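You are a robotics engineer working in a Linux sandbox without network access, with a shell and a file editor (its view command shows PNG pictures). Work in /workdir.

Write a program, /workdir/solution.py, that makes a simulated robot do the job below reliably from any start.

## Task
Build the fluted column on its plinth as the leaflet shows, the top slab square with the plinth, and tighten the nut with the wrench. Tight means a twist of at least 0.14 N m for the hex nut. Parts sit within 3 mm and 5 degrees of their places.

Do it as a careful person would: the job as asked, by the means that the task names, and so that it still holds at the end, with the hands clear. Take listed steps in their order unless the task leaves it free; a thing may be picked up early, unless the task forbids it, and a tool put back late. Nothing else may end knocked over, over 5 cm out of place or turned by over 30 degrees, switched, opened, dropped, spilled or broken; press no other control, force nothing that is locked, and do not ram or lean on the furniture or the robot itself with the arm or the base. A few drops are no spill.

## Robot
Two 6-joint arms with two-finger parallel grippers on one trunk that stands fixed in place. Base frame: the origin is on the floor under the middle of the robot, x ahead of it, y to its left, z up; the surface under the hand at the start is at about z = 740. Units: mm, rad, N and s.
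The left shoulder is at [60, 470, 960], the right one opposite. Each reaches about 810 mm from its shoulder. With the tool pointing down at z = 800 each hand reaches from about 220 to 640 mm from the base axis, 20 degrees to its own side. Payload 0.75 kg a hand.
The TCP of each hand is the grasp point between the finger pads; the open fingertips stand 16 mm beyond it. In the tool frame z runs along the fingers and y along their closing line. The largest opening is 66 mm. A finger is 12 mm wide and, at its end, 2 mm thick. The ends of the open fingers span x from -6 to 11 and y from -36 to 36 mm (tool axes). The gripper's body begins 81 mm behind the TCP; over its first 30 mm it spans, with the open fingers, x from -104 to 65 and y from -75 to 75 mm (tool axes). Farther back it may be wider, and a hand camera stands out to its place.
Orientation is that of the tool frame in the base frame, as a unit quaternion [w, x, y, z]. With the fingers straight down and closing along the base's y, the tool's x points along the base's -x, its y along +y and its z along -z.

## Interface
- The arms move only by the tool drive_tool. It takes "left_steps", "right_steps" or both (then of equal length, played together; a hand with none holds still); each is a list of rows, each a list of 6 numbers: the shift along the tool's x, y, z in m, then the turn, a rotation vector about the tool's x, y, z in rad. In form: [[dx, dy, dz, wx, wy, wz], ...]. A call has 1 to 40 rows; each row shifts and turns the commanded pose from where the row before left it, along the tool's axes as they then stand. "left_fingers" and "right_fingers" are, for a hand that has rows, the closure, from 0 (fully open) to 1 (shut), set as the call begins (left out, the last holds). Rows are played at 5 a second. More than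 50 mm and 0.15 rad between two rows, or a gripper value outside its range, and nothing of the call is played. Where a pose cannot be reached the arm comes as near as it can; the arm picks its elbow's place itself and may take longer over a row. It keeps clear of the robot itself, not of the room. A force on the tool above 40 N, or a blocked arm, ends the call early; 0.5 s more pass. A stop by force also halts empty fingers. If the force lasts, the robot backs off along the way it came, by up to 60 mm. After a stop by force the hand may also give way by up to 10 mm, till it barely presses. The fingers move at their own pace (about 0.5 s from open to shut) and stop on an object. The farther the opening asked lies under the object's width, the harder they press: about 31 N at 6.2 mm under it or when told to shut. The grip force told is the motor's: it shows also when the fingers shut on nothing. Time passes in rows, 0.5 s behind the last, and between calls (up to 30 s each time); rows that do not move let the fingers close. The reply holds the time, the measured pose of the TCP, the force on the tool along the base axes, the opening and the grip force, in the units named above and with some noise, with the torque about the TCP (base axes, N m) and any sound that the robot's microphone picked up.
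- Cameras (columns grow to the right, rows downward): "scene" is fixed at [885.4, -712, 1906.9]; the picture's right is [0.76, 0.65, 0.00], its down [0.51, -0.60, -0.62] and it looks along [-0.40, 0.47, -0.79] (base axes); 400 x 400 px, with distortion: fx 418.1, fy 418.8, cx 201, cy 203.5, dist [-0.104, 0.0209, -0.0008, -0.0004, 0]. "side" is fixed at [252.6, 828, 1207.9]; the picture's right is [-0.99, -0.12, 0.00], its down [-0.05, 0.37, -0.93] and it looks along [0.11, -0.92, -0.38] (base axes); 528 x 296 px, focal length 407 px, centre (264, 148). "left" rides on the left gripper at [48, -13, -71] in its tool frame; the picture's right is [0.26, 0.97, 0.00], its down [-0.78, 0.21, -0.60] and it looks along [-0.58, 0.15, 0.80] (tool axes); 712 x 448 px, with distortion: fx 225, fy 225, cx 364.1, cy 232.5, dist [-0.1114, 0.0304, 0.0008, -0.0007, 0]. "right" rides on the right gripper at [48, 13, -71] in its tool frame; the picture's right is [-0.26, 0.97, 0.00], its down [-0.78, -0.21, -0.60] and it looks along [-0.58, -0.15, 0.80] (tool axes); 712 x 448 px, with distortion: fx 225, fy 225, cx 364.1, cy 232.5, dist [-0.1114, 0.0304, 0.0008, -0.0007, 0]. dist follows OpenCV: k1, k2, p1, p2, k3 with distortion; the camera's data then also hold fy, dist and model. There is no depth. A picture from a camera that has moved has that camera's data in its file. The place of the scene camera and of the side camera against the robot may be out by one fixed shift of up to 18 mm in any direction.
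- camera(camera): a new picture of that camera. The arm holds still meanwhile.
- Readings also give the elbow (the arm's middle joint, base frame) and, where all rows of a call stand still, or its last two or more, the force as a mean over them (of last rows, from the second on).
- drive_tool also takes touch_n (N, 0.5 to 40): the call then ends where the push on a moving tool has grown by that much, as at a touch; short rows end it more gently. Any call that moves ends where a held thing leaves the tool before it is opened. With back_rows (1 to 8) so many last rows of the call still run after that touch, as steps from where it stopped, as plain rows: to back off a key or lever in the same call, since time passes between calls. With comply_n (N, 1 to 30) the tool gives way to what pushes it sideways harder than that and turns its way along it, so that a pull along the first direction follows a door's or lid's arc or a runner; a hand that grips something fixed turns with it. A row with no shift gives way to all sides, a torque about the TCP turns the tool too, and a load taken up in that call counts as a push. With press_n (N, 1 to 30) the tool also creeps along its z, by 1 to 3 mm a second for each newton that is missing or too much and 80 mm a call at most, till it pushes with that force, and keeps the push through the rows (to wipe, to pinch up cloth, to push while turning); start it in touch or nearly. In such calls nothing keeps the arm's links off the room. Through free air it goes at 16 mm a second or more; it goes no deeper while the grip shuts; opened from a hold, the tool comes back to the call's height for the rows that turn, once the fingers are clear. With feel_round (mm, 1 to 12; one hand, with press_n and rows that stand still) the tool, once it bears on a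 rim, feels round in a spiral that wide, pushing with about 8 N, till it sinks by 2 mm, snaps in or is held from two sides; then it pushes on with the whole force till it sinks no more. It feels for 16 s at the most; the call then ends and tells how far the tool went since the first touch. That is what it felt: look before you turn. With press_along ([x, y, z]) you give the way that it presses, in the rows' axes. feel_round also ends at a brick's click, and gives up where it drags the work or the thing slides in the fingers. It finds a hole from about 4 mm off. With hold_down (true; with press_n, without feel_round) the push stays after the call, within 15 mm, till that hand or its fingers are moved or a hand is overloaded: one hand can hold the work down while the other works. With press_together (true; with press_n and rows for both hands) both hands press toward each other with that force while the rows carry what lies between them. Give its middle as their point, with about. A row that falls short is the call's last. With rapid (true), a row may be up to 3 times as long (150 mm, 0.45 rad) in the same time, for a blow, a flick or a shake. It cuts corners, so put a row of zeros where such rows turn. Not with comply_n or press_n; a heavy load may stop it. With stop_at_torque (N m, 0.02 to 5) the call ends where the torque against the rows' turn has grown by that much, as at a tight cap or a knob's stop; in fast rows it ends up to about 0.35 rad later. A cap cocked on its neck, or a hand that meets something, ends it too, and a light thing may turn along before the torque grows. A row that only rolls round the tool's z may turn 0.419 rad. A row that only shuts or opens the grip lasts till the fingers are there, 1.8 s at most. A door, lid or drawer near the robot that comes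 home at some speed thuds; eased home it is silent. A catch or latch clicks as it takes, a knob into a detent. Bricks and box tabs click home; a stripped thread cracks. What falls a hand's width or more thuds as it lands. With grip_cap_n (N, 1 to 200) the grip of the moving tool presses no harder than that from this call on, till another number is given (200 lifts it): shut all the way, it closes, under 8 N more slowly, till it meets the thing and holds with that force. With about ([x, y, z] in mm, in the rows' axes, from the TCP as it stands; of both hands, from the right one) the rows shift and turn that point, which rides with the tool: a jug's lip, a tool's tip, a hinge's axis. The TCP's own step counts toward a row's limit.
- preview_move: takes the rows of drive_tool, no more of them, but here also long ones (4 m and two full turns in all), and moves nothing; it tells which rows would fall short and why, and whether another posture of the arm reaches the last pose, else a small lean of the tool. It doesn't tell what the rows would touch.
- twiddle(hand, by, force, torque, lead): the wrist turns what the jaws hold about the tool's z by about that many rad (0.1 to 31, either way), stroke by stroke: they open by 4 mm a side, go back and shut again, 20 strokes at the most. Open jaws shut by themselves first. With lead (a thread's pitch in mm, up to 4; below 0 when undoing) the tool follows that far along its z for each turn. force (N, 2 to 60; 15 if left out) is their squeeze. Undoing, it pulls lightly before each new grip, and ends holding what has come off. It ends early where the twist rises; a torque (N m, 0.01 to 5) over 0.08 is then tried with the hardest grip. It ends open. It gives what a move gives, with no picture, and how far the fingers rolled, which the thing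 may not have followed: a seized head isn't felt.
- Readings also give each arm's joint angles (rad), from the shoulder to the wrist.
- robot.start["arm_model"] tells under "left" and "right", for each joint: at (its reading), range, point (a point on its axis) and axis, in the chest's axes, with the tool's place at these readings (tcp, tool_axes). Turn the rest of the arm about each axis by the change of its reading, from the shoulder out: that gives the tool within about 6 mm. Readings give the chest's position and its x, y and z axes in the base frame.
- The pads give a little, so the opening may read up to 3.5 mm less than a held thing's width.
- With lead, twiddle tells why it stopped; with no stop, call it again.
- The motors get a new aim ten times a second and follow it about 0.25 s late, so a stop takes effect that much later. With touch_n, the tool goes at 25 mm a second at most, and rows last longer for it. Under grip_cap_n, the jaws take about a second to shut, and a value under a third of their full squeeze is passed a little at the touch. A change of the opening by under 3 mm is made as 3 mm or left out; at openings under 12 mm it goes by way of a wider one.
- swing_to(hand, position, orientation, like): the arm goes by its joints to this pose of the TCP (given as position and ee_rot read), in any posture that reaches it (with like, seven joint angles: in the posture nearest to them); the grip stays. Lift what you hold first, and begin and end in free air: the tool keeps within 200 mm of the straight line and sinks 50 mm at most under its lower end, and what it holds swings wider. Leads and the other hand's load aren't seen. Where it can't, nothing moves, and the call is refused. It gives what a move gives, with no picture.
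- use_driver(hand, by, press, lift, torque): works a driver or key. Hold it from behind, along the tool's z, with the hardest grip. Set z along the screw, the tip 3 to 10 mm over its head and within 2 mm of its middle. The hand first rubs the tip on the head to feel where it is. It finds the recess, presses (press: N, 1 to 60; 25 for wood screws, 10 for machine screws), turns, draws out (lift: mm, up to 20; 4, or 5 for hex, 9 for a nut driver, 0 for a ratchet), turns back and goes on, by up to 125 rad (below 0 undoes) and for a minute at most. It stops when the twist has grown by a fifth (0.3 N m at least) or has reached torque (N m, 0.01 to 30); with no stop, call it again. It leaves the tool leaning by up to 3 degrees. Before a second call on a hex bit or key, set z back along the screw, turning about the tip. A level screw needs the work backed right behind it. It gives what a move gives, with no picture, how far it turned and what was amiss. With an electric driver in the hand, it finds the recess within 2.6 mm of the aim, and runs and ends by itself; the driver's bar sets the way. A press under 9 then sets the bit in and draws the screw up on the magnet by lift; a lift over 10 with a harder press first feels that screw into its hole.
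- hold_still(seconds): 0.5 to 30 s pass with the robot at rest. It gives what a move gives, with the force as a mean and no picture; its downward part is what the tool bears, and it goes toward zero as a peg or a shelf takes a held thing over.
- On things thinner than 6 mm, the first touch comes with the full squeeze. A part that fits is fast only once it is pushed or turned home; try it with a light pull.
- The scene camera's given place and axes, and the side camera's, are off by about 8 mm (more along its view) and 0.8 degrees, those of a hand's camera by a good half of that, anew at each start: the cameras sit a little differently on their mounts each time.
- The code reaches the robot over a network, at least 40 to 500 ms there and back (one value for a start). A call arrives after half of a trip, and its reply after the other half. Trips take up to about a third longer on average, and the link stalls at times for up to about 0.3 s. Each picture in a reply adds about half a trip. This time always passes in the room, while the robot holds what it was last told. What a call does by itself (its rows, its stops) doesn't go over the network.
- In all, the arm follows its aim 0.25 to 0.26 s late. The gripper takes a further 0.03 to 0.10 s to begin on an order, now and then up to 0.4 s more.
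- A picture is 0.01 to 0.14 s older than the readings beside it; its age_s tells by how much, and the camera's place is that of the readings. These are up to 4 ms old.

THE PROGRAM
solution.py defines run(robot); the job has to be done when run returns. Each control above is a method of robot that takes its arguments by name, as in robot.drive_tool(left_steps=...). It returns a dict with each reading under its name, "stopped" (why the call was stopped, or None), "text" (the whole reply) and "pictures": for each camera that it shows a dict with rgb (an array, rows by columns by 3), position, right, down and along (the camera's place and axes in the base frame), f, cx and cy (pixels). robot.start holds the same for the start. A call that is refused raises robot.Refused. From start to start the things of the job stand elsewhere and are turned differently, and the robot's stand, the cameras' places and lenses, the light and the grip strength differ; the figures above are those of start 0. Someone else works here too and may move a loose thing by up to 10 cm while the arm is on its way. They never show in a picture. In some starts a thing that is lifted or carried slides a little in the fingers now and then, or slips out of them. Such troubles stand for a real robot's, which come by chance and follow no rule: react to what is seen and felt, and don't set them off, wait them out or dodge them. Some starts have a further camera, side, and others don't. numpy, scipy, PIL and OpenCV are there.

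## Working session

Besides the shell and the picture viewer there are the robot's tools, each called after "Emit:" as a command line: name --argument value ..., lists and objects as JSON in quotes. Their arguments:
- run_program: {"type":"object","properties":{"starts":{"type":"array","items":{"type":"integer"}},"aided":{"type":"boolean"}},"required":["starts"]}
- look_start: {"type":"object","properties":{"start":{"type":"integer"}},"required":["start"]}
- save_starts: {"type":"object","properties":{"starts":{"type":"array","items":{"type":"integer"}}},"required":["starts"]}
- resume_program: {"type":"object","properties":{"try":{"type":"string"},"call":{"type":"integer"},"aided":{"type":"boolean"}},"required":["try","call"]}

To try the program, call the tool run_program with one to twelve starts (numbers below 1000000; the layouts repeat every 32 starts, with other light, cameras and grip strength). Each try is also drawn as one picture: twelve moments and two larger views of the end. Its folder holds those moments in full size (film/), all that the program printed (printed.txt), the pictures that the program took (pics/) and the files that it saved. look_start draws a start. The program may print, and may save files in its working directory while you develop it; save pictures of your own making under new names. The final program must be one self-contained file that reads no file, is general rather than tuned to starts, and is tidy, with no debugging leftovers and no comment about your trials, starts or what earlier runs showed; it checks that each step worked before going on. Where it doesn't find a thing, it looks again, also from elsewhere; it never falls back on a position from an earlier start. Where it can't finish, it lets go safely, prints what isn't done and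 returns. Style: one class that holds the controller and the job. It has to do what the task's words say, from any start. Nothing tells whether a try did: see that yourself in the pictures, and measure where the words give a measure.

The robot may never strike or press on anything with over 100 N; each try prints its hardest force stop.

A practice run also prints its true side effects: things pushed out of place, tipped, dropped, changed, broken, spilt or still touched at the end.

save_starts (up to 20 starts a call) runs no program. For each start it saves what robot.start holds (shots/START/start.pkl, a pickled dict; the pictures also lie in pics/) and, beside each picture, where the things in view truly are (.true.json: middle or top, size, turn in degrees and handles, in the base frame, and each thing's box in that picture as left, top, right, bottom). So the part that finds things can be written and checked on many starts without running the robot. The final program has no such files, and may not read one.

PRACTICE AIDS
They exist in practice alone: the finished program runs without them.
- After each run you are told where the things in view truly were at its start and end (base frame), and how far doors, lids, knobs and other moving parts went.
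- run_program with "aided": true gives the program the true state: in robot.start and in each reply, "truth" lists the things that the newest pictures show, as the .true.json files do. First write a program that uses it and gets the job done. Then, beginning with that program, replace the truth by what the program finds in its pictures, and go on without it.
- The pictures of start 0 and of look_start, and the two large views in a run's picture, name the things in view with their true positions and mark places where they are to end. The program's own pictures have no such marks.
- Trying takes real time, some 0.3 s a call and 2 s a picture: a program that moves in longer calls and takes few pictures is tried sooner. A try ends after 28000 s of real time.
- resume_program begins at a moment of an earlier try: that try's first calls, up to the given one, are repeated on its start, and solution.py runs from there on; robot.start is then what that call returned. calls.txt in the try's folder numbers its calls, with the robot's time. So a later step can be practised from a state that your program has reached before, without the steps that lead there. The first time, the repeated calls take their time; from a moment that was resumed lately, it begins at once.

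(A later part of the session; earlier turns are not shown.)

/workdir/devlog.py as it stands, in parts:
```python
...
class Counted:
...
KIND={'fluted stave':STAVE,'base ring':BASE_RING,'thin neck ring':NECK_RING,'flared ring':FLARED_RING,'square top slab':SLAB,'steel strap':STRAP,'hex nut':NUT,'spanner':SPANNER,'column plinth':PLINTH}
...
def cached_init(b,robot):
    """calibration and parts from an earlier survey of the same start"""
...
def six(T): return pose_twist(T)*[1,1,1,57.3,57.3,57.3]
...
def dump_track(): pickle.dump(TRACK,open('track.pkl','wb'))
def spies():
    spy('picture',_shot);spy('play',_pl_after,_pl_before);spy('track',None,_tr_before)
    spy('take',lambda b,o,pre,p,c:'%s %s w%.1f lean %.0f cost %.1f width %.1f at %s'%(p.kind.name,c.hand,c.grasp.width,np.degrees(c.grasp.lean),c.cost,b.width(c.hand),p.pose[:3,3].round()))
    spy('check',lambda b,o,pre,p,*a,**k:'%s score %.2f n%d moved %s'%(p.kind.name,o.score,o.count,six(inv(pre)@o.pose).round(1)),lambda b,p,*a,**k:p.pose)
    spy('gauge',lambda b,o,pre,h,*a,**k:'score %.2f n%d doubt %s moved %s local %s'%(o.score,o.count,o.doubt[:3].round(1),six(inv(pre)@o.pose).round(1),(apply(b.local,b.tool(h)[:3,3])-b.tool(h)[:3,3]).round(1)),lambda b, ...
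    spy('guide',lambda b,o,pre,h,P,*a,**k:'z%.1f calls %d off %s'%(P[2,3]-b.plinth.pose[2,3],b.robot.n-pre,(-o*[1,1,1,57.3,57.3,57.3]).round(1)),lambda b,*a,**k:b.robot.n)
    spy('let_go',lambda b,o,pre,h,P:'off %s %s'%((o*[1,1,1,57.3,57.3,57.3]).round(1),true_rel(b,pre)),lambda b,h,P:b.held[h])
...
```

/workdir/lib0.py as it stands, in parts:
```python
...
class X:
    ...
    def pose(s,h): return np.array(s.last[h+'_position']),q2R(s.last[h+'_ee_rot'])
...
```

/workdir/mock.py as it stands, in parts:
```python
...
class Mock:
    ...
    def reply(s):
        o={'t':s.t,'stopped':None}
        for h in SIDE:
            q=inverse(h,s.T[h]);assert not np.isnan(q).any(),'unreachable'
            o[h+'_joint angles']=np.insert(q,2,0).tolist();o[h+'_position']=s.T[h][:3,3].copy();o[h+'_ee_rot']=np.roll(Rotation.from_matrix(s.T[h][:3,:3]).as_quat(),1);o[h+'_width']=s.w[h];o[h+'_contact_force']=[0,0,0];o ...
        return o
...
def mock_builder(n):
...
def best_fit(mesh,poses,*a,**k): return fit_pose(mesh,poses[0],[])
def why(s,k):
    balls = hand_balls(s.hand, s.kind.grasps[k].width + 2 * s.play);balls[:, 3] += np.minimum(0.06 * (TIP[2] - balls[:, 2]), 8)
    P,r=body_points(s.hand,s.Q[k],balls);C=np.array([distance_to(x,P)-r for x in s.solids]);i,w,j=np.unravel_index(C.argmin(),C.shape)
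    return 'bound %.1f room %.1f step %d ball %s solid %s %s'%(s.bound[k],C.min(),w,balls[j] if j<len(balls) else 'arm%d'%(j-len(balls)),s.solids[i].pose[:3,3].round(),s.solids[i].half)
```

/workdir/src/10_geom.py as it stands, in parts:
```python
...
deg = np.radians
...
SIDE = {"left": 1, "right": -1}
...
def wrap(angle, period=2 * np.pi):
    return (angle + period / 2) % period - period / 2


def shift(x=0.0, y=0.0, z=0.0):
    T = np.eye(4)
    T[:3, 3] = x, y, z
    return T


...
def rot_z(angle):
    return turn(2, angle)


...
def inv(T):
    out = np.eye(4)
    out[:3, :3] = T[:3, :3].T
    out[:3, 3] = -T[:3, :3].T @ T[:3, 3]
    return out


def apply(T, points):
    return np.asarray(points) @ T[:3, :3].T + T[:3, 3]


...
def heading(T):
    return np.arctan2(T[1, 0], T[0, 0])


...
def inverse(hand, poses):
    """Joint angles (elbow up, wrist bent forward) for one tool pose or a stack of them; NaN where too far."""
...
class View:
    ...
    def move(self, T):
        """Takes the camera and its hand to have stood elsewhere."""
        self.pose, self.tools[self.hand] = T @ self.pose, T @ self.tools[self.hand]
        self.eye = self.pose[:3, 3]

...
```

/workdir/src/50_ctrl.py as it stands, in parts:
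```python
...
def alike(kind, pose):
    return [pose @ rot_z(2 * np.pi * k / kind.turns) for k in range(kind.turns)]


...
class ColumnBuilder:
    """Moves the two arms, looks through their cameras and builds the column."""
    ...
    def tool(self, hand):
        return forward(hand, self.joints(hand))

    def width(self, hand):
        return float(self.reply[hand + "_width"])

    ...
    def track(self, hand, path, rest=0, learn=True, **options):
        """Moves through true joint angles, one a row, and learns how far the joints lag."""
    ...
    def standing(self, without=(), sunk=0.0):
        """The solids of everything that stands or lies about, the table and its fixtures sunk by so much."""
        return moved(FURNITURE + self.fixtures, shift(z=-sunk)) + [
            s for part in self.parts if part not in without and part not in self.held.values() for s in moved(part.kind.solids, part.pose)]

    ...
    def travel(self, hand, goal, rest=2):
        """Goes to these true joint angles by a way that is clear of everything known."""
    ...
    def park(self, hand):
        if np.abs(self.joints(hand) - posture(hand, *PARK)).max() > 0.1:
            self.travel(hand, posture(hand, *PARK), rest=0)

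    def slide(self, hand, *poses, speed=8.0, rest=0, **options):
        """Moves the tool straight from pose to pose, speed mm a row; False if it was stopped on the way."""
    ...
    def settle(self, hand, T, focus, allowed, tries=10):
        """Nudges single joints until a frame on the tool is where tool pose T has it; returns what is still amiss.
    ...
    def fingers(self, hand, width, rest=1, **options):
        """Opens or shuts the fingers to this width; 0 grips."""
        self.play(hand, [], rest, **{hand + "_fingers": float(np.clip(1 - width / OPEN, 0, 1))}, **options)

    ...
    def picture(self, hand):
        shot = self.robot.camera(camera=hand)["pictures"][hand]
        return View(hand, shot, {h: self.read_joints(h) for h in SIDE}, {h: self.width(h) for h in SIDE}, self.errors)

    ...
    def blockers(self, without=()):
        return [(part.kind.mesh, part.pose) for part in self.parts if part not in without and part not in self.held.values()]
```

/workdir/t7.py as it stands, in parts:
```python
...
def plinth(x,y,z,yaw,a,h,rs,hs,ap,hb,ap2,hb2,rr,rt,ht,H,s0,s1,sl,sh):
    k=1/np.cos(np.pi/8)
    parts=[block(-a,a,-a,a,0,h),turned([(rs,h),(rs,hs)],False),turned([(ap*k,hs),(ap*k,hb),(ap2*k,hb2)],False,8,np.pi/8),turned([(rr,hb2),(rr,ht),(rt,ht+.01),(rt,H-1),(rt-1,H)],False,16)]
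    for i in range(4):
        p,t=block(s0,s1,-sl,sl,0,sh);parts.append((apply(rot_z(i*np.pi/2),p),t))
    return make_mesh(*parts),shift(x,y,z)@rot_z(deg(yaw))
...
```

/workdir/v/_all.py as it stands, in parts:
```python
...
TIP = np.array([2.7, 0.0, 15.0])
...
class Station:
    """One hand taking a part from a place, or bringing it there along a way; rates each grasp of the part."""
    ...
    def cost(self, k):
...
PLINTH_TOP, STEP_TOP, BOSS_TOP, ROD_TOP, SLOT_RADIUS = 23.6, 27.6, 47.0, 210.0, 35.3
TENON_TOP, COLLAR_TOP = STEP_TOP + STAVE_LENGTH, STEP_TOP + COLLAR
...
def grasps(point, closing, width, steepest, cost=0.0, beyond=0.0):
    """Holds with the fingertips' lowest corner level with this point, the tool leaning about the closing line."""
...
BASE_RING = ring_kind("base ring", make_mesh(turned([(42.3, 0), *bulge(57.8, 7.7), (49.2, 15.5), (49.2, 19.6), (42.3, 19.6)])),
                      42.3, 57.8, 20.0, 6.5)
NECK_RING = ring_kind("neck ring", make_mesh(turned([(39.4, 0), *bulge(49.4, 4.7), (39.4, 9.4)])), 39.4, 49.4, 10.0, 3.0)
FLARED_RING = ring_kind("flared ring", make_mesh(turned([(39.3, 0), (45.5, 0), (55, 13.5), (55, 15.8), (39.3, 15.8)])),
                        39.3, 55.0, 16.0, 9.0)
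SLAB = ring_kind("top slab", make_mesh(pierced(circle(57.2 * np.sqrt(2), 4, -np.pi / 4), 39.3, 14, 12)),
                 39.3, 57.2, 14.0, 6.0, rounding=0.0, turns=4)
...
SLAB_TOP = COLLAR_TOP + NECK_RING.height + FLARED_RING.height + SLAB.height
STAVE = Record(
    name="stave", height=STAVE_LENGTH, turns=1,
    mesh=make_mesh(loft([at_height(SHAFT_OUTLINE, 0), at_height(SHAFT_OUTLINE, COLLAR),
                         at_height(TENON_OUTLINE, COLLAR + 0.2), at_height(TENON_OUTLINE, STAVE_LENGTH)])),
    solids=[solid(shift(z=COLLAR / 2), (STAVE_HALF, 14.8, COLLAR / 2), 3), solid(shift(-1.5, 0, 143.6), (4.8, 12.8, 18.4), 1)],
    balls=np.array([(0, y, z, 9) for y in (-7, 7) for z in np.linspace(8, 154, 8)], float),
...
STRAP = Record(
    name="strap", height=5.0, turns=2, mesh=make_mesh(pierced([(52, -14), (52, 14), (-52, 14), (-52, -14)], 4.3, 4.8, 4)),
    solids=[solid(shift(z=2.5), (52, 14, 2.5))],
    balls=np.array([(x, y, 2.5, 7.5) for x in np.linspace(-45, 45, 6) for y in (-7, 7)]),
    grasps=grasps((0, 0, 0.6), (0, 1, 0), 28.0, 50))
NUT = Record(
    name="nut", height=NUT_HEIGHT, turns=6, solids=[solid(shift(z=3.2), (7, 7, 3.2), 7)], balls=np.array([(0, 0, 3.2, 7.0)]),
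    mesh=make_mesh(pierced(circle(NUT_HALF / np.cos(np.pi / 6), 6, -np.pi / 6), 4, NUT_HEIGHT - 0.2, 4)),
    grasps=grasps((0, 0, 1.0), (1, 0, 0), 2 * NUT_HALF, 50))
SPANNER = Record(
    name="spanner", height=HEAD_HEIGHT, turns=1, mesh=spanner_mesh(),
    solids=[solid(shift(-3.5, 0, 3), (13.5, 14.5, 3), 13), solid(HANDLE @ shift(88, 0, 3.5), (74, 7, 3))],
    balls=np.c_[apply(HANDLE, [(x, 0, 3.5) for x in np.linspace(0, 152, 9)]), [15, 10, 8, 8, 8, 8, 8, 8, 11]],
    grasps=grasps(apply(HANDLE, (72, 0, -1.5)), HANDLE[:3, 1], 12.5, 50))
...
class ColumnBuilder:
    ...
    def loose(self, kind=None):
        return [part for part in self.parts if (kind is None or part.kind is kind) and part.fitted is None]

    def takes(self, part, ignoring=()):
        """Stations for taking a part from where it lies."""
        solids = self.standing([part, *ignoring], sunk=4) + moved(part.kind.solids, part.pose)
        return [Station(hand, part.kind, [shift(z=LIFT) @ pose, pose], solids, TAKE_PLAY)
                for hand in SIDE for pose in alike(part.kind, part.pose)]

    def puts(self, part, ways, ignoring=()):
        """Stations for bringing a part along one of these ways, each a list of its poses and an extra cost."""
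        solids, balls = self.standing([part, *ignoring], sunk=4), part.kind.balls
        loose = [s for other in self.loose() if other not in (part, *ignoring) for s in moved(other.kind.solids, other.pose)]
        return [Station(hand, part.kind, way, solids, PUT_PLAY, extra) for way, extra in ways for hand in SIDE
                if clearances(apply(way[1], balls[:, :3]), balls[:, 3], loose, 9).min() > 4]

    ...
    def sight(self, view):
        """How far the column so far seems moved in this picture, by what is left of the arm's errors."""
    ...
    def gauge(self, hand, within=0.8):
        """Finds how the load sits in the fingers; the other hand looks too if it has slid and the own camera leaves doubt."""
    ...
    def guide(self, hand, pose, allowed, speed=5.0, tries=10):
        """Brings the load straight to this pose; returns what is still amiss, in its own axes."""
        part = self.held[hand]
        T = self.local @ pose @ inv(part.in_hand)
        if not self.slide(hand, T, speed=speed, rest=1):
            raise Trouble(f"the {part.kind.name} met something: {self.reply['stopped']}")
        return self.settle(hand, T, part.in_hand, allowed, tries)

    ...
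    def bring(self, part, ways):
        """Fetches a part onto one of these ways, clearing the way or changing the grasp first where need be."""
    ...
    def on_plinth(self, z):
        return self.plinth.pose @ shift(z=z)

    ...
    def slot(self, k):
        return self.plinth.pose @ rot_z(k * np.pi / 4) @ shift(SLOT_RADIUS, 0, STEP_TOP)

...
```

```bash
cd /workdir; cat devlog.py x9.py mock.py t17.py build.py wd.py
```

```text
import pickle,time,traceback
np.set_printoptions(precision=2,suppress=True,linewidth=170)
class Counted:
    def __init__(s,robot,n=0): s._r=robot;s.n=n;s.start=robot.start;s.Refused=robot.Refused;s.truth=robot.start.get('truth');s.t=robot.start.get('t',0)
    def __getattr__(s,k):
        f=getattr(s._r,k)
        def g(**a):
            s.n+=1;o=f(**a);s.t=o.get('t',s.t)
            if o.get('stopped') or any('out of reach' in k or 'fall short' in k for k in o): print('   !! call',s.n,k,o.get('stopped'),[k_+': '+str(o[k_])[:150] for k_ in o if 'reach' in k_ or 'short' in k_])
            for k_ in o:
                if 'sound' in k_ or 'heard' in k_: print('   ~~ call',s.n,k_,o[k_])
            if 'truth' in o: s.truth=o['truth']
            return o
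        return g
def pack(views): return [{k:x for k,x in v.__dict__.items() if k not in('tones','clear')} for v in views]

import glob
KIND={'fluted stave':STAVE,'base ring':BASE_RING,'thin neck ring':NECK_RING,'flared ring':FLARED_RING,'square top slab':SLAB,'steel strap':STRAP,'hex nut':NUT,'spanner':SPANNER,'column plinth':PLINTH}
LEAF={0:(607,-260,-7),4:(740,-200,0),38:(700,-275,1),45:(660,-85,5),52:(620,-270,3),63:(700,-140,-3)}
def truth_pose(t):
    k=KIND[t['name']];T=shift(*t['centre'][:2],t['foot_top_z'][0])@rot_z(deg(t['yaw']))
    if k is PLINTH: T=T@rot_z(np.pi/2)
    if k is SPANNER: T=T@shift(76.5,2,1)@rot_z(deg(13.8))
    if k is STAVE and t['tilt']>45: T=shift(*t['centre'])@rot_z(deg(t['yaw']))@rot_y(-np.pi/2)@shift(z=-81)
    return T
def fixtures_for(P,leaf=None):
    x,y,a=leaf or (P[0,3]+200,P[1,3]-220,0)
    return moved(HOLDERS,P)+[solid(shift(P[0,3]-25,P[1,3]+255,755),(135,68,17)),solid(shift(x,y,873)@rot_z(deg(a))@shift(97),(100,213,135))]
def bare_for(b):
    P=b.plinth.pose;b.bare=np.array([(x,y) for x in np.arange(230,760,45) for y in np.arange(-600,601,45)],float)
    d=b.bare-P[:2,3];b.bare_margin=np.min([d[:,0]+240,440-d[:,0],590-abs(d[:,1])],0)
def mkview_(d):
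    v=View.__new__(View);v.__dict__.update(d);return v
def cached_init(b,robot):
    """calibration and parts from an earlier survey of the same start"""
    me=[t['centre'] for t in robot.start['truth']]
    for n in LEAF:
        D,truth,E=pickle.load(open(glob.glob(f'/workdir/runs/00[89]_start{n}/survey.pkl')[0],'rb'))
        if me[0] in [t['centre'] for t in truth] and me[1] in [t['centre'] for t in truth]: break
    else: raise RuntimeError('no survey')
    V=[mkview_(d) for d in D]
    for v in V: v.adopt(E)
    for hand in SIDE:
        q, rise = b.joints(hand), np.clip(1090 - b.tool(hand)[2, 3], 10, 150) / 520
        b.track(hand, list(np.linspace(q, q + np.array([0, -1.4, 0.9, 0, 0.2, 0]) * rise, 8)[1:]), learn=False)
    b.errors=E
    for t in sorted(truth,key=lambda t:t['name']!='column plinth'):
        k=KIND[t['name']];T=truth_pose(t)
        if k is PLINTH: G=np.eye(4)
        if k is not PLINTH: T=G@T;T[2,3]-=0.7
        f=fit_pose(k.mesh,T,V,[4,4,1.5 if k is PLINTH else .5,.001,.001,.1],(6,3,2) if k is PLINTH else (3,2))
        p=Part(k,f.pose);b.parts.append(p)
        if k is PLINTH: G=f.pose@inv(T);b.plinth=p;p.fitted=p.pose;print('plinth',f.pose[:3,3],np.degrees(heading(f.pose)))
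    b.G=G;b.fixtures=fixtures_for(b.plinth.pose,LEAF[n]);b.start_no=n;bare_for(b)
KINDS={k.name:k for k in KIND.values()}
class _P(pickle.Pickler):
    def persistent_id(s,o): return o.name if isinstance(o,Record) and any(o is k for k in KINDS.values()) else None
class _U(pickle.Unpickler):
    def persistent_load(s,n): return KINDS[n]
    def find_class(s,m,n): return globals()[n] if n in('Part','View') else super().find_class(m,n)
def _mk(cls,d):
    o=cls.__new__(cls);o.__dict__.update(d);return o
def save(b,name=None,**extra):
    d={k:v for k,v in b.__dict__.items() if k not in('robot','reply','parts','held','plinth','views')}
    d['_parts']=[dict(p.__dict__) for p in b.parts];d['_held']={h:b.parts.index(p) if p else None for h,p in b.held.items()}
    d['_reply']={k:v for k,v in b.reply.items() if k!='pictures'};d['_n']=b.robot.n;d['_extra']=extra
    _P(open(name or 'ck_%d.pkl'%b.robot.n,'wb')).dump(d)
def load(robot,path):
    d=_U(open(path,'rb')).load();r=Counted(robot,d.pop('_n')) if robot else None;b=ColumnBuilder.__new__(ColumnBuilder);b.robot=r
    b.parts=[_mk(Part,p) for p in d.pop('_parts')];b.held={h:None if i is None else b.parts[i] for h,i in d.pop('_held').items()}
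    b.plinth=[p for p in b.parts if p.kind is PLINTH][0];b.reply=d.pop('_reply');b.extra=d.pop('_extra');b.__dict__.update(d);return b
def six(T): return pose_twist(T)*[1,1,1,57.3,57.3,57.3]
def spy(name,after=None,before=None):
    f=getattr(ColumnBuilder,name)
    def g(b,*a,**k):
        pre=before(b,*a,**k) if before else None
        o=f(b,*a,**k)
        if after:
            m=after(b,o,pre,*a,**k)
            if m is not None: print('%4d %5.0fs %-7s'%(b.robot.n,b.robot.t,name),m,flush=True)
        return o
    setattr(ColumnBuilder,name,g)
SHOTS=[]
def _shot(b,o,pre,*a,**k):
    SHOTS.append(dict(n=b.robot.n,view={k:x for k,x in o.__dict__.items() if k not in('tones','clear','rgb')},errors=b.errors,truth=b.robot.truth,
                      parts=[(p.kind.name,p.pose,p.in_hand,[h for h in SIDE if b.held[h] is p],p.fitted) for p in b.parts]))
    pickle.dump(SHOTS,open('shots.pkl','wb'))
def true_near(b,part):
    c=apply(inv(b.G)@part.pose,part.kind.mesh.middle);L=[t for t in b.robot.truth or [] if KIND.get(t['name']) is part.kind]
    if not L: return ''
    t=min(L,key=lambda t:np.linalg.norm(t['centre']-c));return 'TRUE c%s yaw %s tilt %s'%(np.array(t['centre'])-c,t['yaw'],t['tilt'])
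TRACK=[]
def _pl_before(b,hand,commands,rest=0,**k): return b.read_joints(hand),b.command[hand].copy(),b.robot.t
def _pl_after(b,o,pre,hand,commands,rest=0,**k):
    TRACK.append(dict(n=b.robot.n,hand=hand,q0=pre[0],c0=pre[1],t0=pre[2],t=b.robot.t,commands=np.array(commands),rest=rest,q=b.read_joints(hand),ok=o,opt=k,aim=b.__dict__.get('_aim'),held=b.held[hand] and b.held[hand].kind.name,F=b.reply[hand+'_contact_force'],M=b.reply[hand+'_wrist_torque'],w=b.width(hand)));b._aim=None
def _tr_before(b,hand,path,*a,**k): b._aim=path[-1]-b.errors[hand][:6]
def dump_track(): pickle.dump(TRACK,open('track.pkl','wb'))
def spies():
    spy('picture',_shot);spy('play',_pl_after,_pl_before);spy('track',None,_tr_before)
    spy('take',lambda b,o,pre,p,c:'%s %s w%.1f lean %.0f cost %.1f width %.1f at %s'%(p.kind.name,c.hand,c.grasp.width,np.degrees(c.grasp.lean),c.cost,b.width(c.hand),p.pose[:3,3].round()))
    spy('check',lambda b,o,pre,p,*a,**k:'%s score %.2f n%d moved %s'%(p.kind.name,o.score,o.count,six(inv(pre)@o.pose).round(1)),lambda b,p,*a,**k:p.pose)
    spy('gauge',lambda b,o,pre,h,*a,**k:'score %.2f n%d doubt %s moved %s local %s'%(o.score,o.count,o.doubt[:3].round(1),six(inv(pre)@o.pose).round(1),(apply(b.local,b.tool(h)[:3,3])-b.tool(h)[:3,3]).round(1)),lambda b,h,*a,**k:b.held[h].in_hand)
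    spy('guide',lambda b,o,pre,h,P,*a,**k:'z%.1f calls %d off %s'%(P[2,3]-b.plinth.pose[2,3],b.robot.n-pre,(-o*[1,1,1,57.3,57.3,57.3]).round(1)),lambda b,*a,**k:b.robot.n)
    spy('let_go',lambda b,o,pre,h,P:'off %s %s'%((o*[1,1,1,57.3,57.3,57.3]).round(1),true_rel(b,pre)),lambda b,h,P:b.held[h])
def true_rel(b,part):
    c=apply(inv(b.G)@part.pose,part.kind.mesh.middle);L=[t for t in b.robot.truth or [] if KIND.get(t['name']) is part.kind]
    if not L: return ''
    t=min(L,key=lambda t:np.linalg.norm(t['centre']-c));P=apply(inv(b.G),b.plinth.pose[:3,3]);d=np.array(t['centre'])-P.round()
    return 'TRUE %s r%.1f az%.0f yaw %s tilt %s'%(d,np.hypot(*d[:2]),np.degrees(np.arctan2(d[1],d[0])),t['yaw'],t['tilt'])
def run(robot):
    r=Counted(robot);b=ColumnBuilder(r);spies()
    try:
        cached_init(b,robot)
        b.fit_base_ring();save(b)
        for k in range(4):
            b.fit_stave();save(b)
    except Exception: traceback.print_exc(file=_sys.stdout)
    print('cpu',time.process_time())
from dev import *
exec(open('devlog.py').read())
class Mock:
    class Refused(Exception): pass
    def __init__(s,truth):
        s.T={h:forward(h,posture(h,*PARK)) for h in SIDE};s.w={h:66. for h in SIDE};s.t=0;s.next_width=10;s.start=s.reply();s.start['truth']=truth;s.pics=0
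    def reply(s):
        o={'t':s.t,'stopped':None}
        for h in SIDE:
            q=inverse(h,s.T[h]);assert not np.isnan(q).any(),'unreachable'
            o[h+'_joint angles']=np.insert(q,2,0).tolist();o[h+'_position']=s.T[h][:3,3].copy();o[h+'_ee_rot']=np.roll(Rotation.from_matrix(s.T[h][:3,:3]).as_quat(),1);o[h+'_width']=s.w[h];o[h+'_contact_force']=[0,0,0];o[h+'_wrist_torque']=[0,0,0];o[h+'_finger_force']=0
        return o
    def drive_tool(s,**a):
        for h in SIDE:
            rows=a.get(h+'_steps',[]);assert len(rows)<=40
            for r in rows:
                assert np.linalg.norm(r[:3])<=.05 and np.linalg.norm(r[3:])<=.15,r
                s.T[h]=s.T[h]@twist_pose(np.array(r)*[1e3,1e3,1e3,1,1,1]);s.t+=.2
            if h+'_fingers' in a: s.w[h]=max(66*(1-a[h+'_fingers']),s.next_width)
        s.t+=.8;return s.reply()
    def preview_move(s,**a): s.t+=.3;return {'every row is in reach':1,'t':s.t}
    def swing_to(s,hand,position,orientation,like):
        s.T[hand]=forward(hand,np.delete(like,2));s.t+=1;return s.reply()
    def hold_still(s,seconds): s.t+=seconds;return s.reply()
    def camera(s,camera):
        s.t+=.3;s.pics+=1;return {'t':s.t,'pictures':{camera:dict(rgb=np.zeros((448,712,3),np.uint8),f=225,cx=364,cy=232,dist=[-.11,.03,0,0,0])}}
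def layout(n):
    L={}
    for f in glob.glob(f'shots/{n}/pics/*.true.json'):
        for t in json.load(open(f))['things']: L[t['name'],tuple(t['centre'])]=t
    return list(L.values())
def mock_builder(n):
    m=Mock(layout(n));b=ColumnBuilder(Counted(m));b.G=np.eye(4);b.rest_error=lambda h,q,r:np.zeros(6)
    for t in m.start['truth']:
        if t['name'] not in KIND: continue
        p=Part(KIND[t['name']],truth_pose(t));b.parts.append(p)
        if p.kind is PLINTH: b.plinth=p;p.fitted=p.pose
    b.fixtures=fixtures_for(b.plinth.pose,LEAF.get(n) or LEAF.get(n+32))
    bare_for(b);tk=b.take
    def take(p,c): m.next_width=c.grasp.width;b.log.append('%s%s%+.0f(%.1f)'%(('*' if c.staged else '')+c.hand[0],'' if p.kind is not STAVE else 'B' if c.grasp.width>20 else 'A',np.degrees(c.grasp.lean),c.cost));tk(p,c)
    b.take=take;b.log=[];return b,m
_fit=fit_pose
def fit_pose(mesh,pose,views,*a,**k): return Record(pose=pose,score=.7,count=100,doubt=np.full(6,.1))
def best_fit(mesh,poses,*a,**k): return fit_pose(mesh,poses[0],[])
def why(s,k):
    balls = hand_balls(s.hand, s.kind.grasps[k].width + 2 * s.play);balls[:, 3] += np.minimum(0.06 * (TIP[2] - balls[:, 2]), 8)
    P,r=body_points(s.hand,s.Q[k],balls);C=np.array([distance_to(x,P)-r for x in s.solids]);i,w,j=np.unravel_index(C.argmin(),C.shape)
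    return 'bound %.1f room %.1f step %d ball %s solid %s %s'%(s.bound[k],C.min(),w,balls[j] if j<len(balls) else 'arm%d'%(j-len(balls)),s.solids[i].pose[:3,3].round(),s.solids[i].half)
exec(open('mock.py').read())
for k in('fit_pose','best_fit'): setattr(sys.modules['dev'],k,globals()[k])
for n in map(int,sys.argv[1:]):
    b,m=mock_builder(n);t0=time.process_time()
    def attempt(f,*a):
        try: f(*a)
        except Trouble as e: b.log.append('[%s]'%e)
    attempt(b.fit_base_ring)
    if os.environ.get('STAVES'):
        for k in range(len(b.loose(STAVE))): attempt(b.fit_stave)
    for k,p in enumerate([p for p in b.parts if p.kind is STAVE]): p.pose=p.fitted=b.slot(k)
    b.log.append('|')
    for k,z in ((NECK_RING,COLLAR_TOP),(FLARED_RING,COLLAR_TOP+10),(SLAB,COLLAR_TOP+26)): attempt(b.fit_top_ring,k,z)
    attempt(b.fit_strap)
    print(n,b.plinth.pose[:2,3],' '.join(b.log),'calls',b.robot.n,'t %.0f cpu %.0f'%(m.t,time.process_time()-t0),flush=True)
import glob,sys
def source(): return ''.join(open(f).read() for f in sorted(glob.glob('/workdir/src/[1-9]*.py')))
if __name__=='__main__':
    # build.py final | build.py devmain.py [limit]
    if sys.argv[1]=='final': s=source()
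    else: s='WD_LIMIT=%s\n'%(sys.argv[2] if len(sys.argv)>2 else 1500)+"import os\nos.environ['OPENBLAS_NUM_THREADS']='1'\n"+open('wd.py').read()+source()+open('devlog.py').read()+open(sys.argv[1]).read()
    compile(s,'solution.py','exec');open('solution.py','w').write(s);print(len(s.splitlines()),'lines')
import threading as _th, os as _os, sys as _sys, time as _tm, faulthandler as _fh
def _watch(limit=WD_LIMIT):
    _tm.sleep(limit); print('WATCHDOG', flush=True); _fh.dump_traceback(_sys.__stderr__); _os._exit(3)
_th.Thread(target=_watch, daemon=True).start()
```

```bash
cd /workdir; cat dev.py; cat > t25.py <<'E'
exec(open('mock.py').read())
for k in('fit_pose','best_fit'): setattr(sys.modules['dev'],k,globals()[k])
for n in map(int,sys.argv[1:]):
    b,m=mock_builder(n)
    for k,p in enumerate([p for p in b.parts if p.kind is STAVE]): p.pose=p.fitted=b.slot(k)
    for k,z in ((BASE_RING,PLINTH_TOP),(NECK_RING,COLLAR_TOP),(FLARED_RING,COLLAR_TOP+10),(SLAB,COLLAR_TOP+26)):
        p=b.loose(k)[0];p.pose=p.fitted=b.on_plinth(z)
    part=b.loose(STRAP)[0];print(n,'plinth',b.plinth.pose[:3,3],'strap',part.pose[:3,3],np.degrees(heading(part.pose)))
    ways = [([seat @ shift(z=z) for z in (30, 21, 8, 1)], 0) for seat in alike(STRAP, b.on_plinth(SLAB_TOP) @ rot_z(np.pi / 2))]
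    for nm,S in(('take',b.takes(part)),('put',b.puts(part,ways))):
        for s in S:
            ks=np.nonzero(np.isfinite(s.bound))[0]
            print(nm,s.hand,[(int(round(np.degrees(STRAP.grasps[k].lean))),int(k%2),round(float(s.cost(k)),1)) for k in ks])
            if nm=='take' and len(ks) and not np.isfinite([s.cost(k) for k in ks]).any(): print('   ',why(s,ks[0]))
E
python3 t25.py 13 20 22
```

```text
import os
os.environ['OPENBLAS_NUM_THREADS']='1'
import glob,pickle,sys,time,json
import build;open('/workdir/v/_all.py','w').write(build.source());exec(compile(build.source(),'/workdir/v/_all.py','exec'))
np.set_printoptions(precision=2,suppress=True,linewidth=170)
def show(im,name='a',s=1):
    if s!=1: im=cv2.resize(im,None,fx=s,fy=s,interpolation=cv2.INTER_CUBIC)
    cv2.imwrite(f'/workdir/v/{name}.png',im[...,::-1] if im.ndim==3 else im)
def grid(ims,n):
    ims=list(ims)
    while len(ims)%n: ims.append(ims[0]*0)
    return np.vstack([np.hstack(ims[i:i+n]) for i in range(0,len(ims),n)])
def mkview(d):
    v=View.__new__(View);v.__dict__.update(d);return v
def views6():
    D,E=pickle.load(open("/workdir/views6.pkl","rb"));[d.pop("tones",0) for d in D];return [mkview(dict(d,eye=d['pose'][:3,3],tools={d['hand']:d['tool'],OTHER[d['hand']]:shift(0,0,3000)},widths={h:66 for h in SIDE})) for d in D],E

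def overlay(v,items,s=3,centre=None,r=None):
    """items: list of (mesh,pose)"""
    im=cv2.resize(v.rgb,None,fx=s,fy=s,interpolation=cv2.INTER_CUBIC)
    for m,T in items:
        e=visible_edges(v,m,T,2.5)
        for u in v.project(apply(T,e.points)): cv2.circle(im,tuple(((u+.5)*s-.5).round().astype(int)),1,(0,0,255),-1)
    if centre is None: return im
    u=np.clip(v.project(np.array(centre,float)),r,[712-r,448-r]).astype(int)
    return im[(u[1]-r)*s:(u[1]+r)*s,(u[0]-r)*s:(u[0]+r)*s]
def fit_shape(make,P,views,fixed=(),reaches=(6,4,3,2,2),blockers=()):
    """make(**P)->(mesh,pose); fits the dict P"""
    P=dict(P);keys=[k for k in P if k not in fixed];P0=dict(P)
    for reach in reaches:
        m,T=make(**P);var=[make(**dict(P,**{k:P[k]+0.05})) for k in keys];A=[];pl=[];we=[]
        for v in views:
            e=visible_edges(v,m,T,3,blockers)
            if not len(e.points): continue
            pt=lambda m,T:v.project(apply(T,m.points[m.edges[e.edge,0]]*(1-e.share[:,None])+m.points[m.edges[e.edge,1]]*e.share[:,None]))
            A.append(np.array([((pt(*x)-e.pixels)*e.across).sum(1)/0.05 for x in var]).T);a,b=edge_candidates(v,e,reach);pl.append(a);we.append(b)
        A=np.vstack(A);pl=np.vstack(pl);we=np.vstack(we);st=np.zeros(len(keys));d0=np.array([P[k]-P0[k] for k in keys])
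        for w in np.geomspace(reach*.55,0.7,7):
            mi,c,sc=nearest_edges(pl,we,A@st,w);Wt=A.T*c/(2*w*w+1);N=Wt@A+np.eye(len(keys))/4;st+=np.linalg.solve(N,Wt@mi-(d0+st)/4)
        for k,x in zip(keys,st): P[k]+=x
    sd=np.sqrt(np.diag(np.linalg.inv(N)))
    print('score %.2f'%sc.mean(),' '.join('%s=%.2f(%.1f)'%(k,P[k],s) for k,s in zip(keys,sd)));return P
def survey(run):
    D,truth,E=pickle.load(open(glob.glob(f'/workdir/runs/*_start{run}/survey.pkl')[0] if isinstance(run,int) else f'/workdir/runs/{run}/survey.pkl','rb'));V=[mkview(d) for d in D]
    for v in V: v.adopt(E)
    return V,truth,E
SURV=[0,4,51,63,38,39,45,52]
def shots(run):
    S=pickle.load(open(f'/workdir/runs/{run}/shots.pkl','rb'));out=[]
    F=sorted([f for f in glob.glob(f'/workdir/runs/{run}/pics/*.png') if not os.path.basename(f).startswith('000') and ('left' in f or 'right' in f)],key=lambda f:int(os.path.basename(f).split('_')[0]))
    for s,f in zip(S,F[len(F)-len(S):]):
        f=[f]
        v=mkview(dict(s['view'],rgb=np.ascontiguousarray(cv2.imread(f[0])[...,::-1])));v.adopt(s['errors']);v.n=s['n'];v.truth=s['truth'];v.errors=s['errors']
        K={k.name:k for k in (STAVE,BASE_RING,NECK_RING,FLARED_RING,SLAB,STRAP,NUT,SPANNER,PLINTH)}
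        v.items=[(K[n],v.tools[h[0]]@ih if h else P,h,ih) for n,P,ih,h,ft in s['parts']];out.append(v)
    return out
def ov(v,s=1.5,**k): 
    im=overlay(v,[(kd.mesh,P) for kd,P,h,ih in v.items],s,**k);cv2.putText(im,'%d %s'%(v.n,v.hand),(5,20),0,.7,(255,255,0),2);return im
13 plinth [465.  40. 740.] strap [350. 147. 740.] -99.0
take left [(-50, 1, inf), (-40, 0, inf), (-40, 1, inf), (-30, 0, inf), (-30, 1, inf), (-20, 0, inf), (-20, 1, inf), (-10, 0, inf), (-10, 1, inf), (0, 0, inf), (0, 1, inf), (10, 0, inf), (10, 1, inf), (20, 0, inf), (20, 1, inf), (30, 0, inf), (30, 1, inf), (40, 0, inf), (40, 1, inf), (50, 0, inf)]
    bound 0.6 room -21.1 step 1 ball [ 50.   -13.   -78.    20.58] solid [440. 295. 751.] [135.  68.  17.]
take left [(-50, 0, inf), (-40, 0, inf), (-40, 1, inf), (-30, 0, inf), (-30, 1, inf), (-20, 0, inf), (-20, 1, inf), (-10, 0, inf), (-10, 1, inf), (0, 0, inf), (0, 1, inf), (10, 0, inf), (10, 1, inf), (20, 0, inf), (20, 1, inf), (30, 0, inf), (30, 1, inf), (40, 0, inf), (40, 1, inf), (50, 1, inf)]
    bound 0.6 room -21.1 step 1 ball [ 50.   -13.   -78.    20.58] solid [440. 295. 751.] [135.  68.  17.]
take right [(-50, 0, inf), (-40, 0, inf), (-30, 0, inf), (30, 1, inf), (40, 1, inf), (50, 1, inf)]
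    bound 1.6 room -6.2 step 1 ball [ 9.27 27.12 -7.    6.22] solid [310. 130. 736.] [42.5  5.  17. ]
take right [(-50, 1, inf), (-40, 1, inf), (-30, 1, inf), (30, 0, inf), (40, 0, inf), (50, 0, inf)]
    bound 1.6 room -6.2 step 1 ball [ 9.27 27.12 -7.    6.22] solid [310. 130. 736.] [42.5  5.  17. ]
put left [(-50, 0, 0.8), (-40, 0, 0.7), (-30, 0, 0.8), (-20, 0, 0.9), (10, 1, 3.1), (20, 1, 0.8), (30, 1, 0.7), (40, 1, 0.8), (50, 1, 0.8)]
put right [(-50, 1, 0.9), (-40, 1, 0.9), (30, 0, 2.2), (40, 0, 0.9), (50, 0, 1.0)]
put left [(-50, 1, 0.8), (-40, 1, 0.7), (-30, 1, 0.8), (-20, 1, 0.9), (10, 0, 3.1), (20, 0, 0.8), (30, 0, 0.7), (40, 0, 0.8), (50, 0, 0.8)]
put right [(-50, 0, 0.9), (-40, 0, 0.9), (30, 1, 2.2), (40, 1, 0.9), (50, 1, 1.0)]
20 plinth [ 465. -110.  740.] strap [ 453. -205.  740.] 1.0
take left []
take left []
take right [(-50, 1, inf), (-40, 1, inf), (-30, 0, inf), (-30, 1, inf), (-20, 0, inf), (-20, 1, inf), (-10, 0, inf), (-10, 1, inf), (0, 0, inf), (0, 1, inf), (10, 0, inf), (10, 1, inf), (20, 0, inf), (20, 1, inf), (30, 0, inf), (30, 1, inf), (40, 0, inf), (50, 0, inf)]
    bound 0.6 room -8.9 step 1 ball [ 13.9   34.36 -35.    13.02] solid [ 465. -110.  752.] [60.  60.  11.8]
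take right [(-50, 0, inf), (-40, 0, inf), (-30, 0, inf), (-30, 1, inf), (-20, 0, inf), (-20, 1, inf), (-10, 0, inf), (-10, 1, inf), (0, 0, inf), (0, 1, inf), (10, 0, inf), (10, 1, inf), (20, 0, inf), (20, 1, inf), (30, 0, inf), (30, 1, inf), (40, 1, inf), (50, 1, inf)]
    bound 0.6 room -8.9 step 1 ball [ 13.9   34.36 -35.    13.02] solid [ 465. -110.  752.] [60.  60.  11.8]
put left [(-50, 0, 2.1), (50, 1, 1.6)]
put right [(-50, 1, 0.7), (-40, 1, 0.7), (-30, 1, 0.7), (-20, 1, 0.7), (-10, 1, 0.7), (0, 0, 1.0), (0, 1, 1.1), (10, 0, 0.7), (20, 0, 0.7), (30, 0, 0.7), (40, 0, 0.7), (50, 0, 0.8)]
put left [(-50, 1, 2.1), (50, 0, 1.6)]
put right [(-50, 0, 0.7), (-40, 0, 0.7), (-30, 0, 0.7), (-20, 0, 0.7), (-10, 0, 0.7), (0, 0, 1.1), (0, 1, 1.0), (10, 1, 0.7), (20, 1, 0.7), (30, 1, 0.7), (40, 1, 0.7), (50, 1, 0.8)]
22 plinth [515.  40. 740.] strap [617. 146. 740.] -164.0
take left [(-50, 0, inf), (-40, 0, inf), (-30, 0, inf), (30, 1, inf), (40, 1, inf), (50, 1, inf)]
    bound 2.1 room -35.5 step 3 ball [   0.  -20. -128.   46.] solid [515.  75. 830.] [ 6.3  14.8  62.65]
take left [(-50, 1, inf), (-40, 1, inf), (-30, 1, inf), (30, 0, inf), (40, 0, inf), (50, 0, inf)]
    bound 2.1 room -35.5 step 3 ball [   0.  -20. -128.   46.] solid [515.  75. 830.] [ 6.3  14.8  62.65]
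take right []
take right []
put left [(-50, 0, 0.9), (-40, 0, 0.9), (-30, 0, 1.1), (30, 1, 1.0), (40, 1, 0.9), (50, 1, 0.9)]
put right [(-50, 1, 1.3), (50, 0, 1.3)]
put left [(-50, 1, 0.9), (-40, 1, 0.9), (-30, 1, 1.1), (30, 0, 1.0), (40, 0, 0.9), (50, 0, 0.9)]
put right [(-50, 0, 1.3), (50, 1, 1.3)]
```

```bash
cd /workdir; cat > x10.py <<'E'

def tr(b,kind):
    L=[t for t in b.robot.truth or [] if KIND.get(t['name']) is kind]
    if not L: return 'unseen'
    t=L[0];P=apply(inv(b.G),b.plinth.pose[:3,3]).round();return 'T%s y%s t%s'%(np.array(t['centre'])-P,t['yaw'],t['tilt'])
def fm(b,h,A):
    F=np.array(b.reply.get(h+'_mean force',b.reply[h+'_contact_force']),float);M=np.array(b.reply[h+'_wrist_torque'],float);r=(b.tool(h)[:3,3]-A[:3,3])/1000
    return 'F%s tz%.2f w%.1f g%.1f'%(F.round(0),(M+np.cross(r,F))[2],b.width(h),b.reply[h+'_finger_force'])
def arc(b,h,A,tool,a0,a1,dz=0,step=6.5,rest=1,**k):
    n=int(abs(np.degrees(a1-a0))/step)+1;s=np.r_[np.linspace(0,1,n+1)[1:-1],1-.35/n,1]
    return b.track(h,list(inverse(h,np.array([A@shift(z=dz*x)@rot_z(a0+(a1-a0)*x)@tool for x in s]))),rest,**k)
def nut_look(b,part,h):
    v=b.picture(h);S=b.sight(v);v.move(inv(S))
    f=best_fit(NUT.mesh,[part.pose@rot_z(a) for a in deg(np.array([0,20,-20]))],[v],[.7,.7,1.5,.03,.03,.2],b.blockers([part]))
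    return f,S
def plan_stroke(b,part):
    solids=b.standing([part],sunk=4);best=None
    for sweep in(240,180,120,60):
        S=[Station(h,NUT,[P@rot_z(-a) for a in deg(np.arange(sweep+5,-10,-15))],solids,8) for h in SIDE for P in alike(NUT,part.pose)]
        for s in S:
            for k in np.nonzero(s.bound<4)[0]:
                c=s.bound[k]+NUT.grasps[k].cost+600/sweep
                if (best is None or c<best[0]) and np.isfinite(s.cost(k)): best=(c,s.hand,NUT.grasps[k],s.way[-1]@rot_z(deg(np.arange(sweep+5,-10,-15))[-1]),deg(sweep))
    return best
def nut_test(b,press,N):
    part=b.loose(NUT)[0];ways=[]
    for yaw,(sweep,extra) in itertools.product(deg(np.arange(0,360,15)),((180,0),(120,1),(60,3))):
        top=b.on_plinth(ROD_TOP)@rot_z(yaw)
        ways.append(([top@shift(z=20),top@shift(z=6)]+[top@shift(z=-2)@rot_z(-a) for a in deg(np.arange(0,sweep+1,30))],extra))
    c=b.bring(part,ways);h=c.hand;top=c.way[2]@shift(z=2);sweep=deg(30*(len(c.way)-3));print('sweep',np.degrees(sweep),tr(b,NUT))
    b.guide(h,top@shift(z=2),[.4,.4,.7,.8,.8,3]);b.picture(h);print('above',tr(b,NUT),fm(b,h,top))
    A=b.local@top;tool=inv(part.in_hand)
    for z in np.arange(1,-press-.1,-1):
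        b.slide(h,A@shift(z=z)@tool,speed=2,rest=2,learn=False);b.picture(h);print('down',z,six(inv(A)@b.tool(h)@part.in_hand).round(1),tr(b,NUT),fm(b,h,top))
    for a in np.arange(0,sweep-.01,deg(30)):
        arc(b,h,A@shift(z=-press),tool,-a,-a-deg(30),rest=2,learn=False);b.picture(h);print('turn',round(np.degrees(a))+30,six(inv(A)@b.tool(h)@part.in_hand).round(1),tr(b,NUT),fm(b,h,top))
    part.pose=b.on_plinth(0)@rot_z(heading(inv(b.plinth.pose)@b.tool(h)@part.in_hand))@shift(z=ROD_TOP-1.5)
    b.fingers(h,28,rest=3);part.in_hand=None;b.held[h]=None;b.slide(h,shift(z=12)@b.tool(h),rest=2)
    f,S=nut_look(b,part,h);print('released',six(inv(b.plinth.pose)@f.pose).round(1),round(f.score,2),tr(b,NUT));save(b)
    if f.score<.3: return
    def centred(P): return b.on_plinth(P[2,3]-b.plinth.pose[2,3])@rot_z(heading(inv(b.plinth.pose)@P))
    part.pose=centred(f.pose);c,h2,hold,P,sweep=plan_stroke(b,part);print('stroke',h2,np.degrees(hold.lean),np.degrees(sweep))
    if h2!=h: b.park(h)
    h=h2;b.fingers(h,28);part.pose=P;yaw0=heading(P)
    b.travel(h,inverse(h,P@shift(z=14)@hold.tool));b.slide(h,P@shift(z=3)@hold.tool,rest=2)
    t0=b.robot.t;zs=[]
    for k in range(N):
        if k<5 or k%4==0:
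            f,S=nut_look(b,part,h);print(k,'look',six(inv(b.plinth.pose)@f.pose).round(1),round(f.score,2),tr(b,NUT),'t%.0f'%b.robot.t)
            if f.score<.25: return
            part.pose=centred(f.pose);part.pose=part.pose@rot_z(np.pi/3*round(wrap(yaw0-heading(part.pose))/(np.pi/3)));zs.append(part.pose[2,3])
            if k>8 and zs[-2]-zs[-1]<.3: break
        A=S@part.pose
        b.slide(h,A@hold.tool,speed=3,rest=1);b.settle(h,A@hold.tool,shift(*TIP),[1.2,1,.9,2,2,3],tries=3)
        b.fingers(h,0,rest=2,grip_cap_n=6);m0=fm(b,h,A);dz=-1.25*sweep/2/np.pi
        arc(b,h,A,hold.tool,0,-sweep,dz,learn=False)
        if k<5 or k%4==3: print(k,m0,'|',fm(b,h,A),six(inv(A@rot_z(-sweep)@hold.tool)@b.tool(h)).round(1))
        b.fingers(h,28,rest=1);arc(b,h,A@shift(z=2),hold.tool,-sweep,0,1,step=7.8)
        part.pose=part.pose@shift(z=dz)
        if b.robot.t-t0>430: break
    b.fingers(h,28,grip_cap_n=200);f,S=nut_look(b,part,h);part.pose=centred(f.pose);part.fitted=part.pose;print('end',six(inv(b.plinth.pose)@f.pose).round(1),tr(b,NUT))
    b.slide(h,shift(z=30)@b.tool(h));save(b);spanner_test(b,part)
def spanner_test(b,nut):
    part=b.loose(SPANNER)[0];ways=[]
    for P,(sweep,extra) in itertools.product(alike(NUT,nut.pose@rot_z(deg(30))@shift(z=.5)),((120,0),(90,.7),(60,2))):
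        ways.append(([P@shift(-25,0,25),P@shift(-25,0,4),P@shift(-20)]+[P@rot_z(-a) for a in deg(np.arange(0,sweep+1,30))],extra))
    c=b.bring(part,ways);h=c.hand;P=c.way[3];sweep=30*(len(c.way)-4);print('sweep',sweep,tr(b,SPANNER),tr(b,NUT));save(b)
    b.guide(h,P@shift(-20),[1.5,.6,.6,1,.7,1]);b.gauge(h)
    for x in(-16,-11,-7,-3,0):
        b.guide(h,P@shift(x),[1.5,.6,.6,1,.7,1],speed=2,tries=6 if x<-12 else 0);b.picture(h);print('in',x,tr(b,SPANNER),tr(b,NUT),fm(b,h,P))
    A=b.local@P;tool=inv(part.in_hand)
    for a in np.arange(0,sweep-1,10):
        ok=arc(b,h,A,tool,-deg(a),-deg(a+10),step=2,rest=3,learn=False);b.picture(h)
        print('turn',a+10,six(inv(A)@b.tool(h)@part.in_hand).round(1),tr(b,SPANNER),tr(b,NUT),fm(b,h,P))
        if not ok: break
def run(robot):
    r=Counted(robot);b=ColumnBuilder(r);spies()
    try:
        cached_init(b,robot)
        if b.start_no in(4,38,63): nut_test(b,{4:2,38:4,63:3}[b.start_no],60)
        else:
            def attempt(f,*a):
                f(*a);save(b);dump_track()
            attempt(b.fit_base_ring)
            for k in range(8): attempt(b.fit_stave)
            for k,z in ((NECK_RING,COLLAR_TOP),(FLARED_RING,COLLAR_TOP+10),(SLAB,COLLAR_TOP+26)): attempt(b.fit_top_ring,k,z)
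            attempt(b.fit_strap)
    except Exception: traceback.print_exc(file=_sys.stdout)
    dump_track();print('cpu',time.process_time())
E
cat > t26.py <<'E'
exec(open('mock.py').read())
for k in('fit_pose','best_fit'): setattr(sys.modules['dev'],k,globals()[k])
exec(open('x10.py').read())
save=lambda *a:0
for n in map(int,sys.argv[1:]):
    b,m=mock_builder(n);nut_test(b,3,6);print(b.log,m.t)
E
python3 t26.py 4 6 31 2>&1 | grep -v '^down\|^turn\|^in'
```

```text
sweep 59.99999999999999 T[-138.  -34.    8.] y-94.0 t0
above T[-138.  -34.    8.] y-94.0 t0 F[0. 0. 0.] tz0.00 w13.0 g0.0
released [  0.    0.  208.5   0.    0.   90. ] 0.7 T[-138.  -34.    8.] y-94.0 t0
stroke right -40.0 59.99999999999999
0 look [  0.    0.  208.5   0.    0.  150. ] 0.7 T[-138.  -34.    8.] y-94.0 t0 t46
0 F[0. 0. 0.] tz0.00 w13.0 g0.0 | F[0. 0. 0.] tz0.00 w13.0 g0.0 [ 0.1 -0.   0.2  0.   0.  -0. ]
1 look [  0.    0.  208.3   0.    0.  150. ] 0.7 T[-138.  -34.    8.] y-94.0 t0 t56
1 F[0. 0. 0.] tz0.00 w13.0 g0.0 | F[0. 0. 0.] tz0.00 w13.0 g0.0 [ 0.1 -0.   0.2  0.   0.  -0. ]
2 look [  0.    0.  208.1   0.    0.  150. ] 0.7 T[-138.  -34.    8.] y-94.0 t0 t66
2 F[0. 0. 0.] tz0.00 w13.0 g0.0 | F[0. 0. 0.] tz0.00 w13.0 g0.0 [ 0.1 -0.   0.2  0.   0.  -0. ]
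3 look [  0.    0.  207.9   0.    0.  150. ] 0.7 T[-138.  -34.    8.] y-94.0 t0 t75
3 F[0. 0. 0.] tz0.00 w13.0 g0.0 | F[0. 0. 0.] tz0.00 w13.0 g0.0 [ 0.1 -0.   0.2  0.   0.  -0. ]
4 look [  0.    0.  207.7   0.    0.  150. ] 0.7 T[-138.  -34.    8.] y-94.0 t0 t85
4 F[0. 0. 0.] tz0.00 w13.0 g0.0 | F[0. 0. 0.] tz0.00 w13.0 g0.0 [ 0.1 -0.   0.2  0.   0.  -0. ]
end [  0.    0.  207.2   0.    0.  150. ] T[-138.  -34.    8.] y-94.0 t0
Traceback (most recent call last):
  File "/workdir/t26.py", line 6, in <module>
    b,m=mock_builder(n);nut_test(b,3,6);print(b.log,m.t)
                        ~~~~~~~~^^^^^^^
  File "<string>", line 62, in nut_test
  File "<string>", line 67, in spanner_test
  File "/workdir/v/_all.py", line 1356, in bring
    self.set_aside(self.in_the_way(part, ways))
                   ~~~~~~~~~~~~~~~^^^^^^^^^^^^
  File "/workdir/v/_all.py", line 1234, in in_the_way
    raise Trouble(f"there is no way to carry the {part.kind.name}")
dev.Trouble: there is no way to carry the spanner
```

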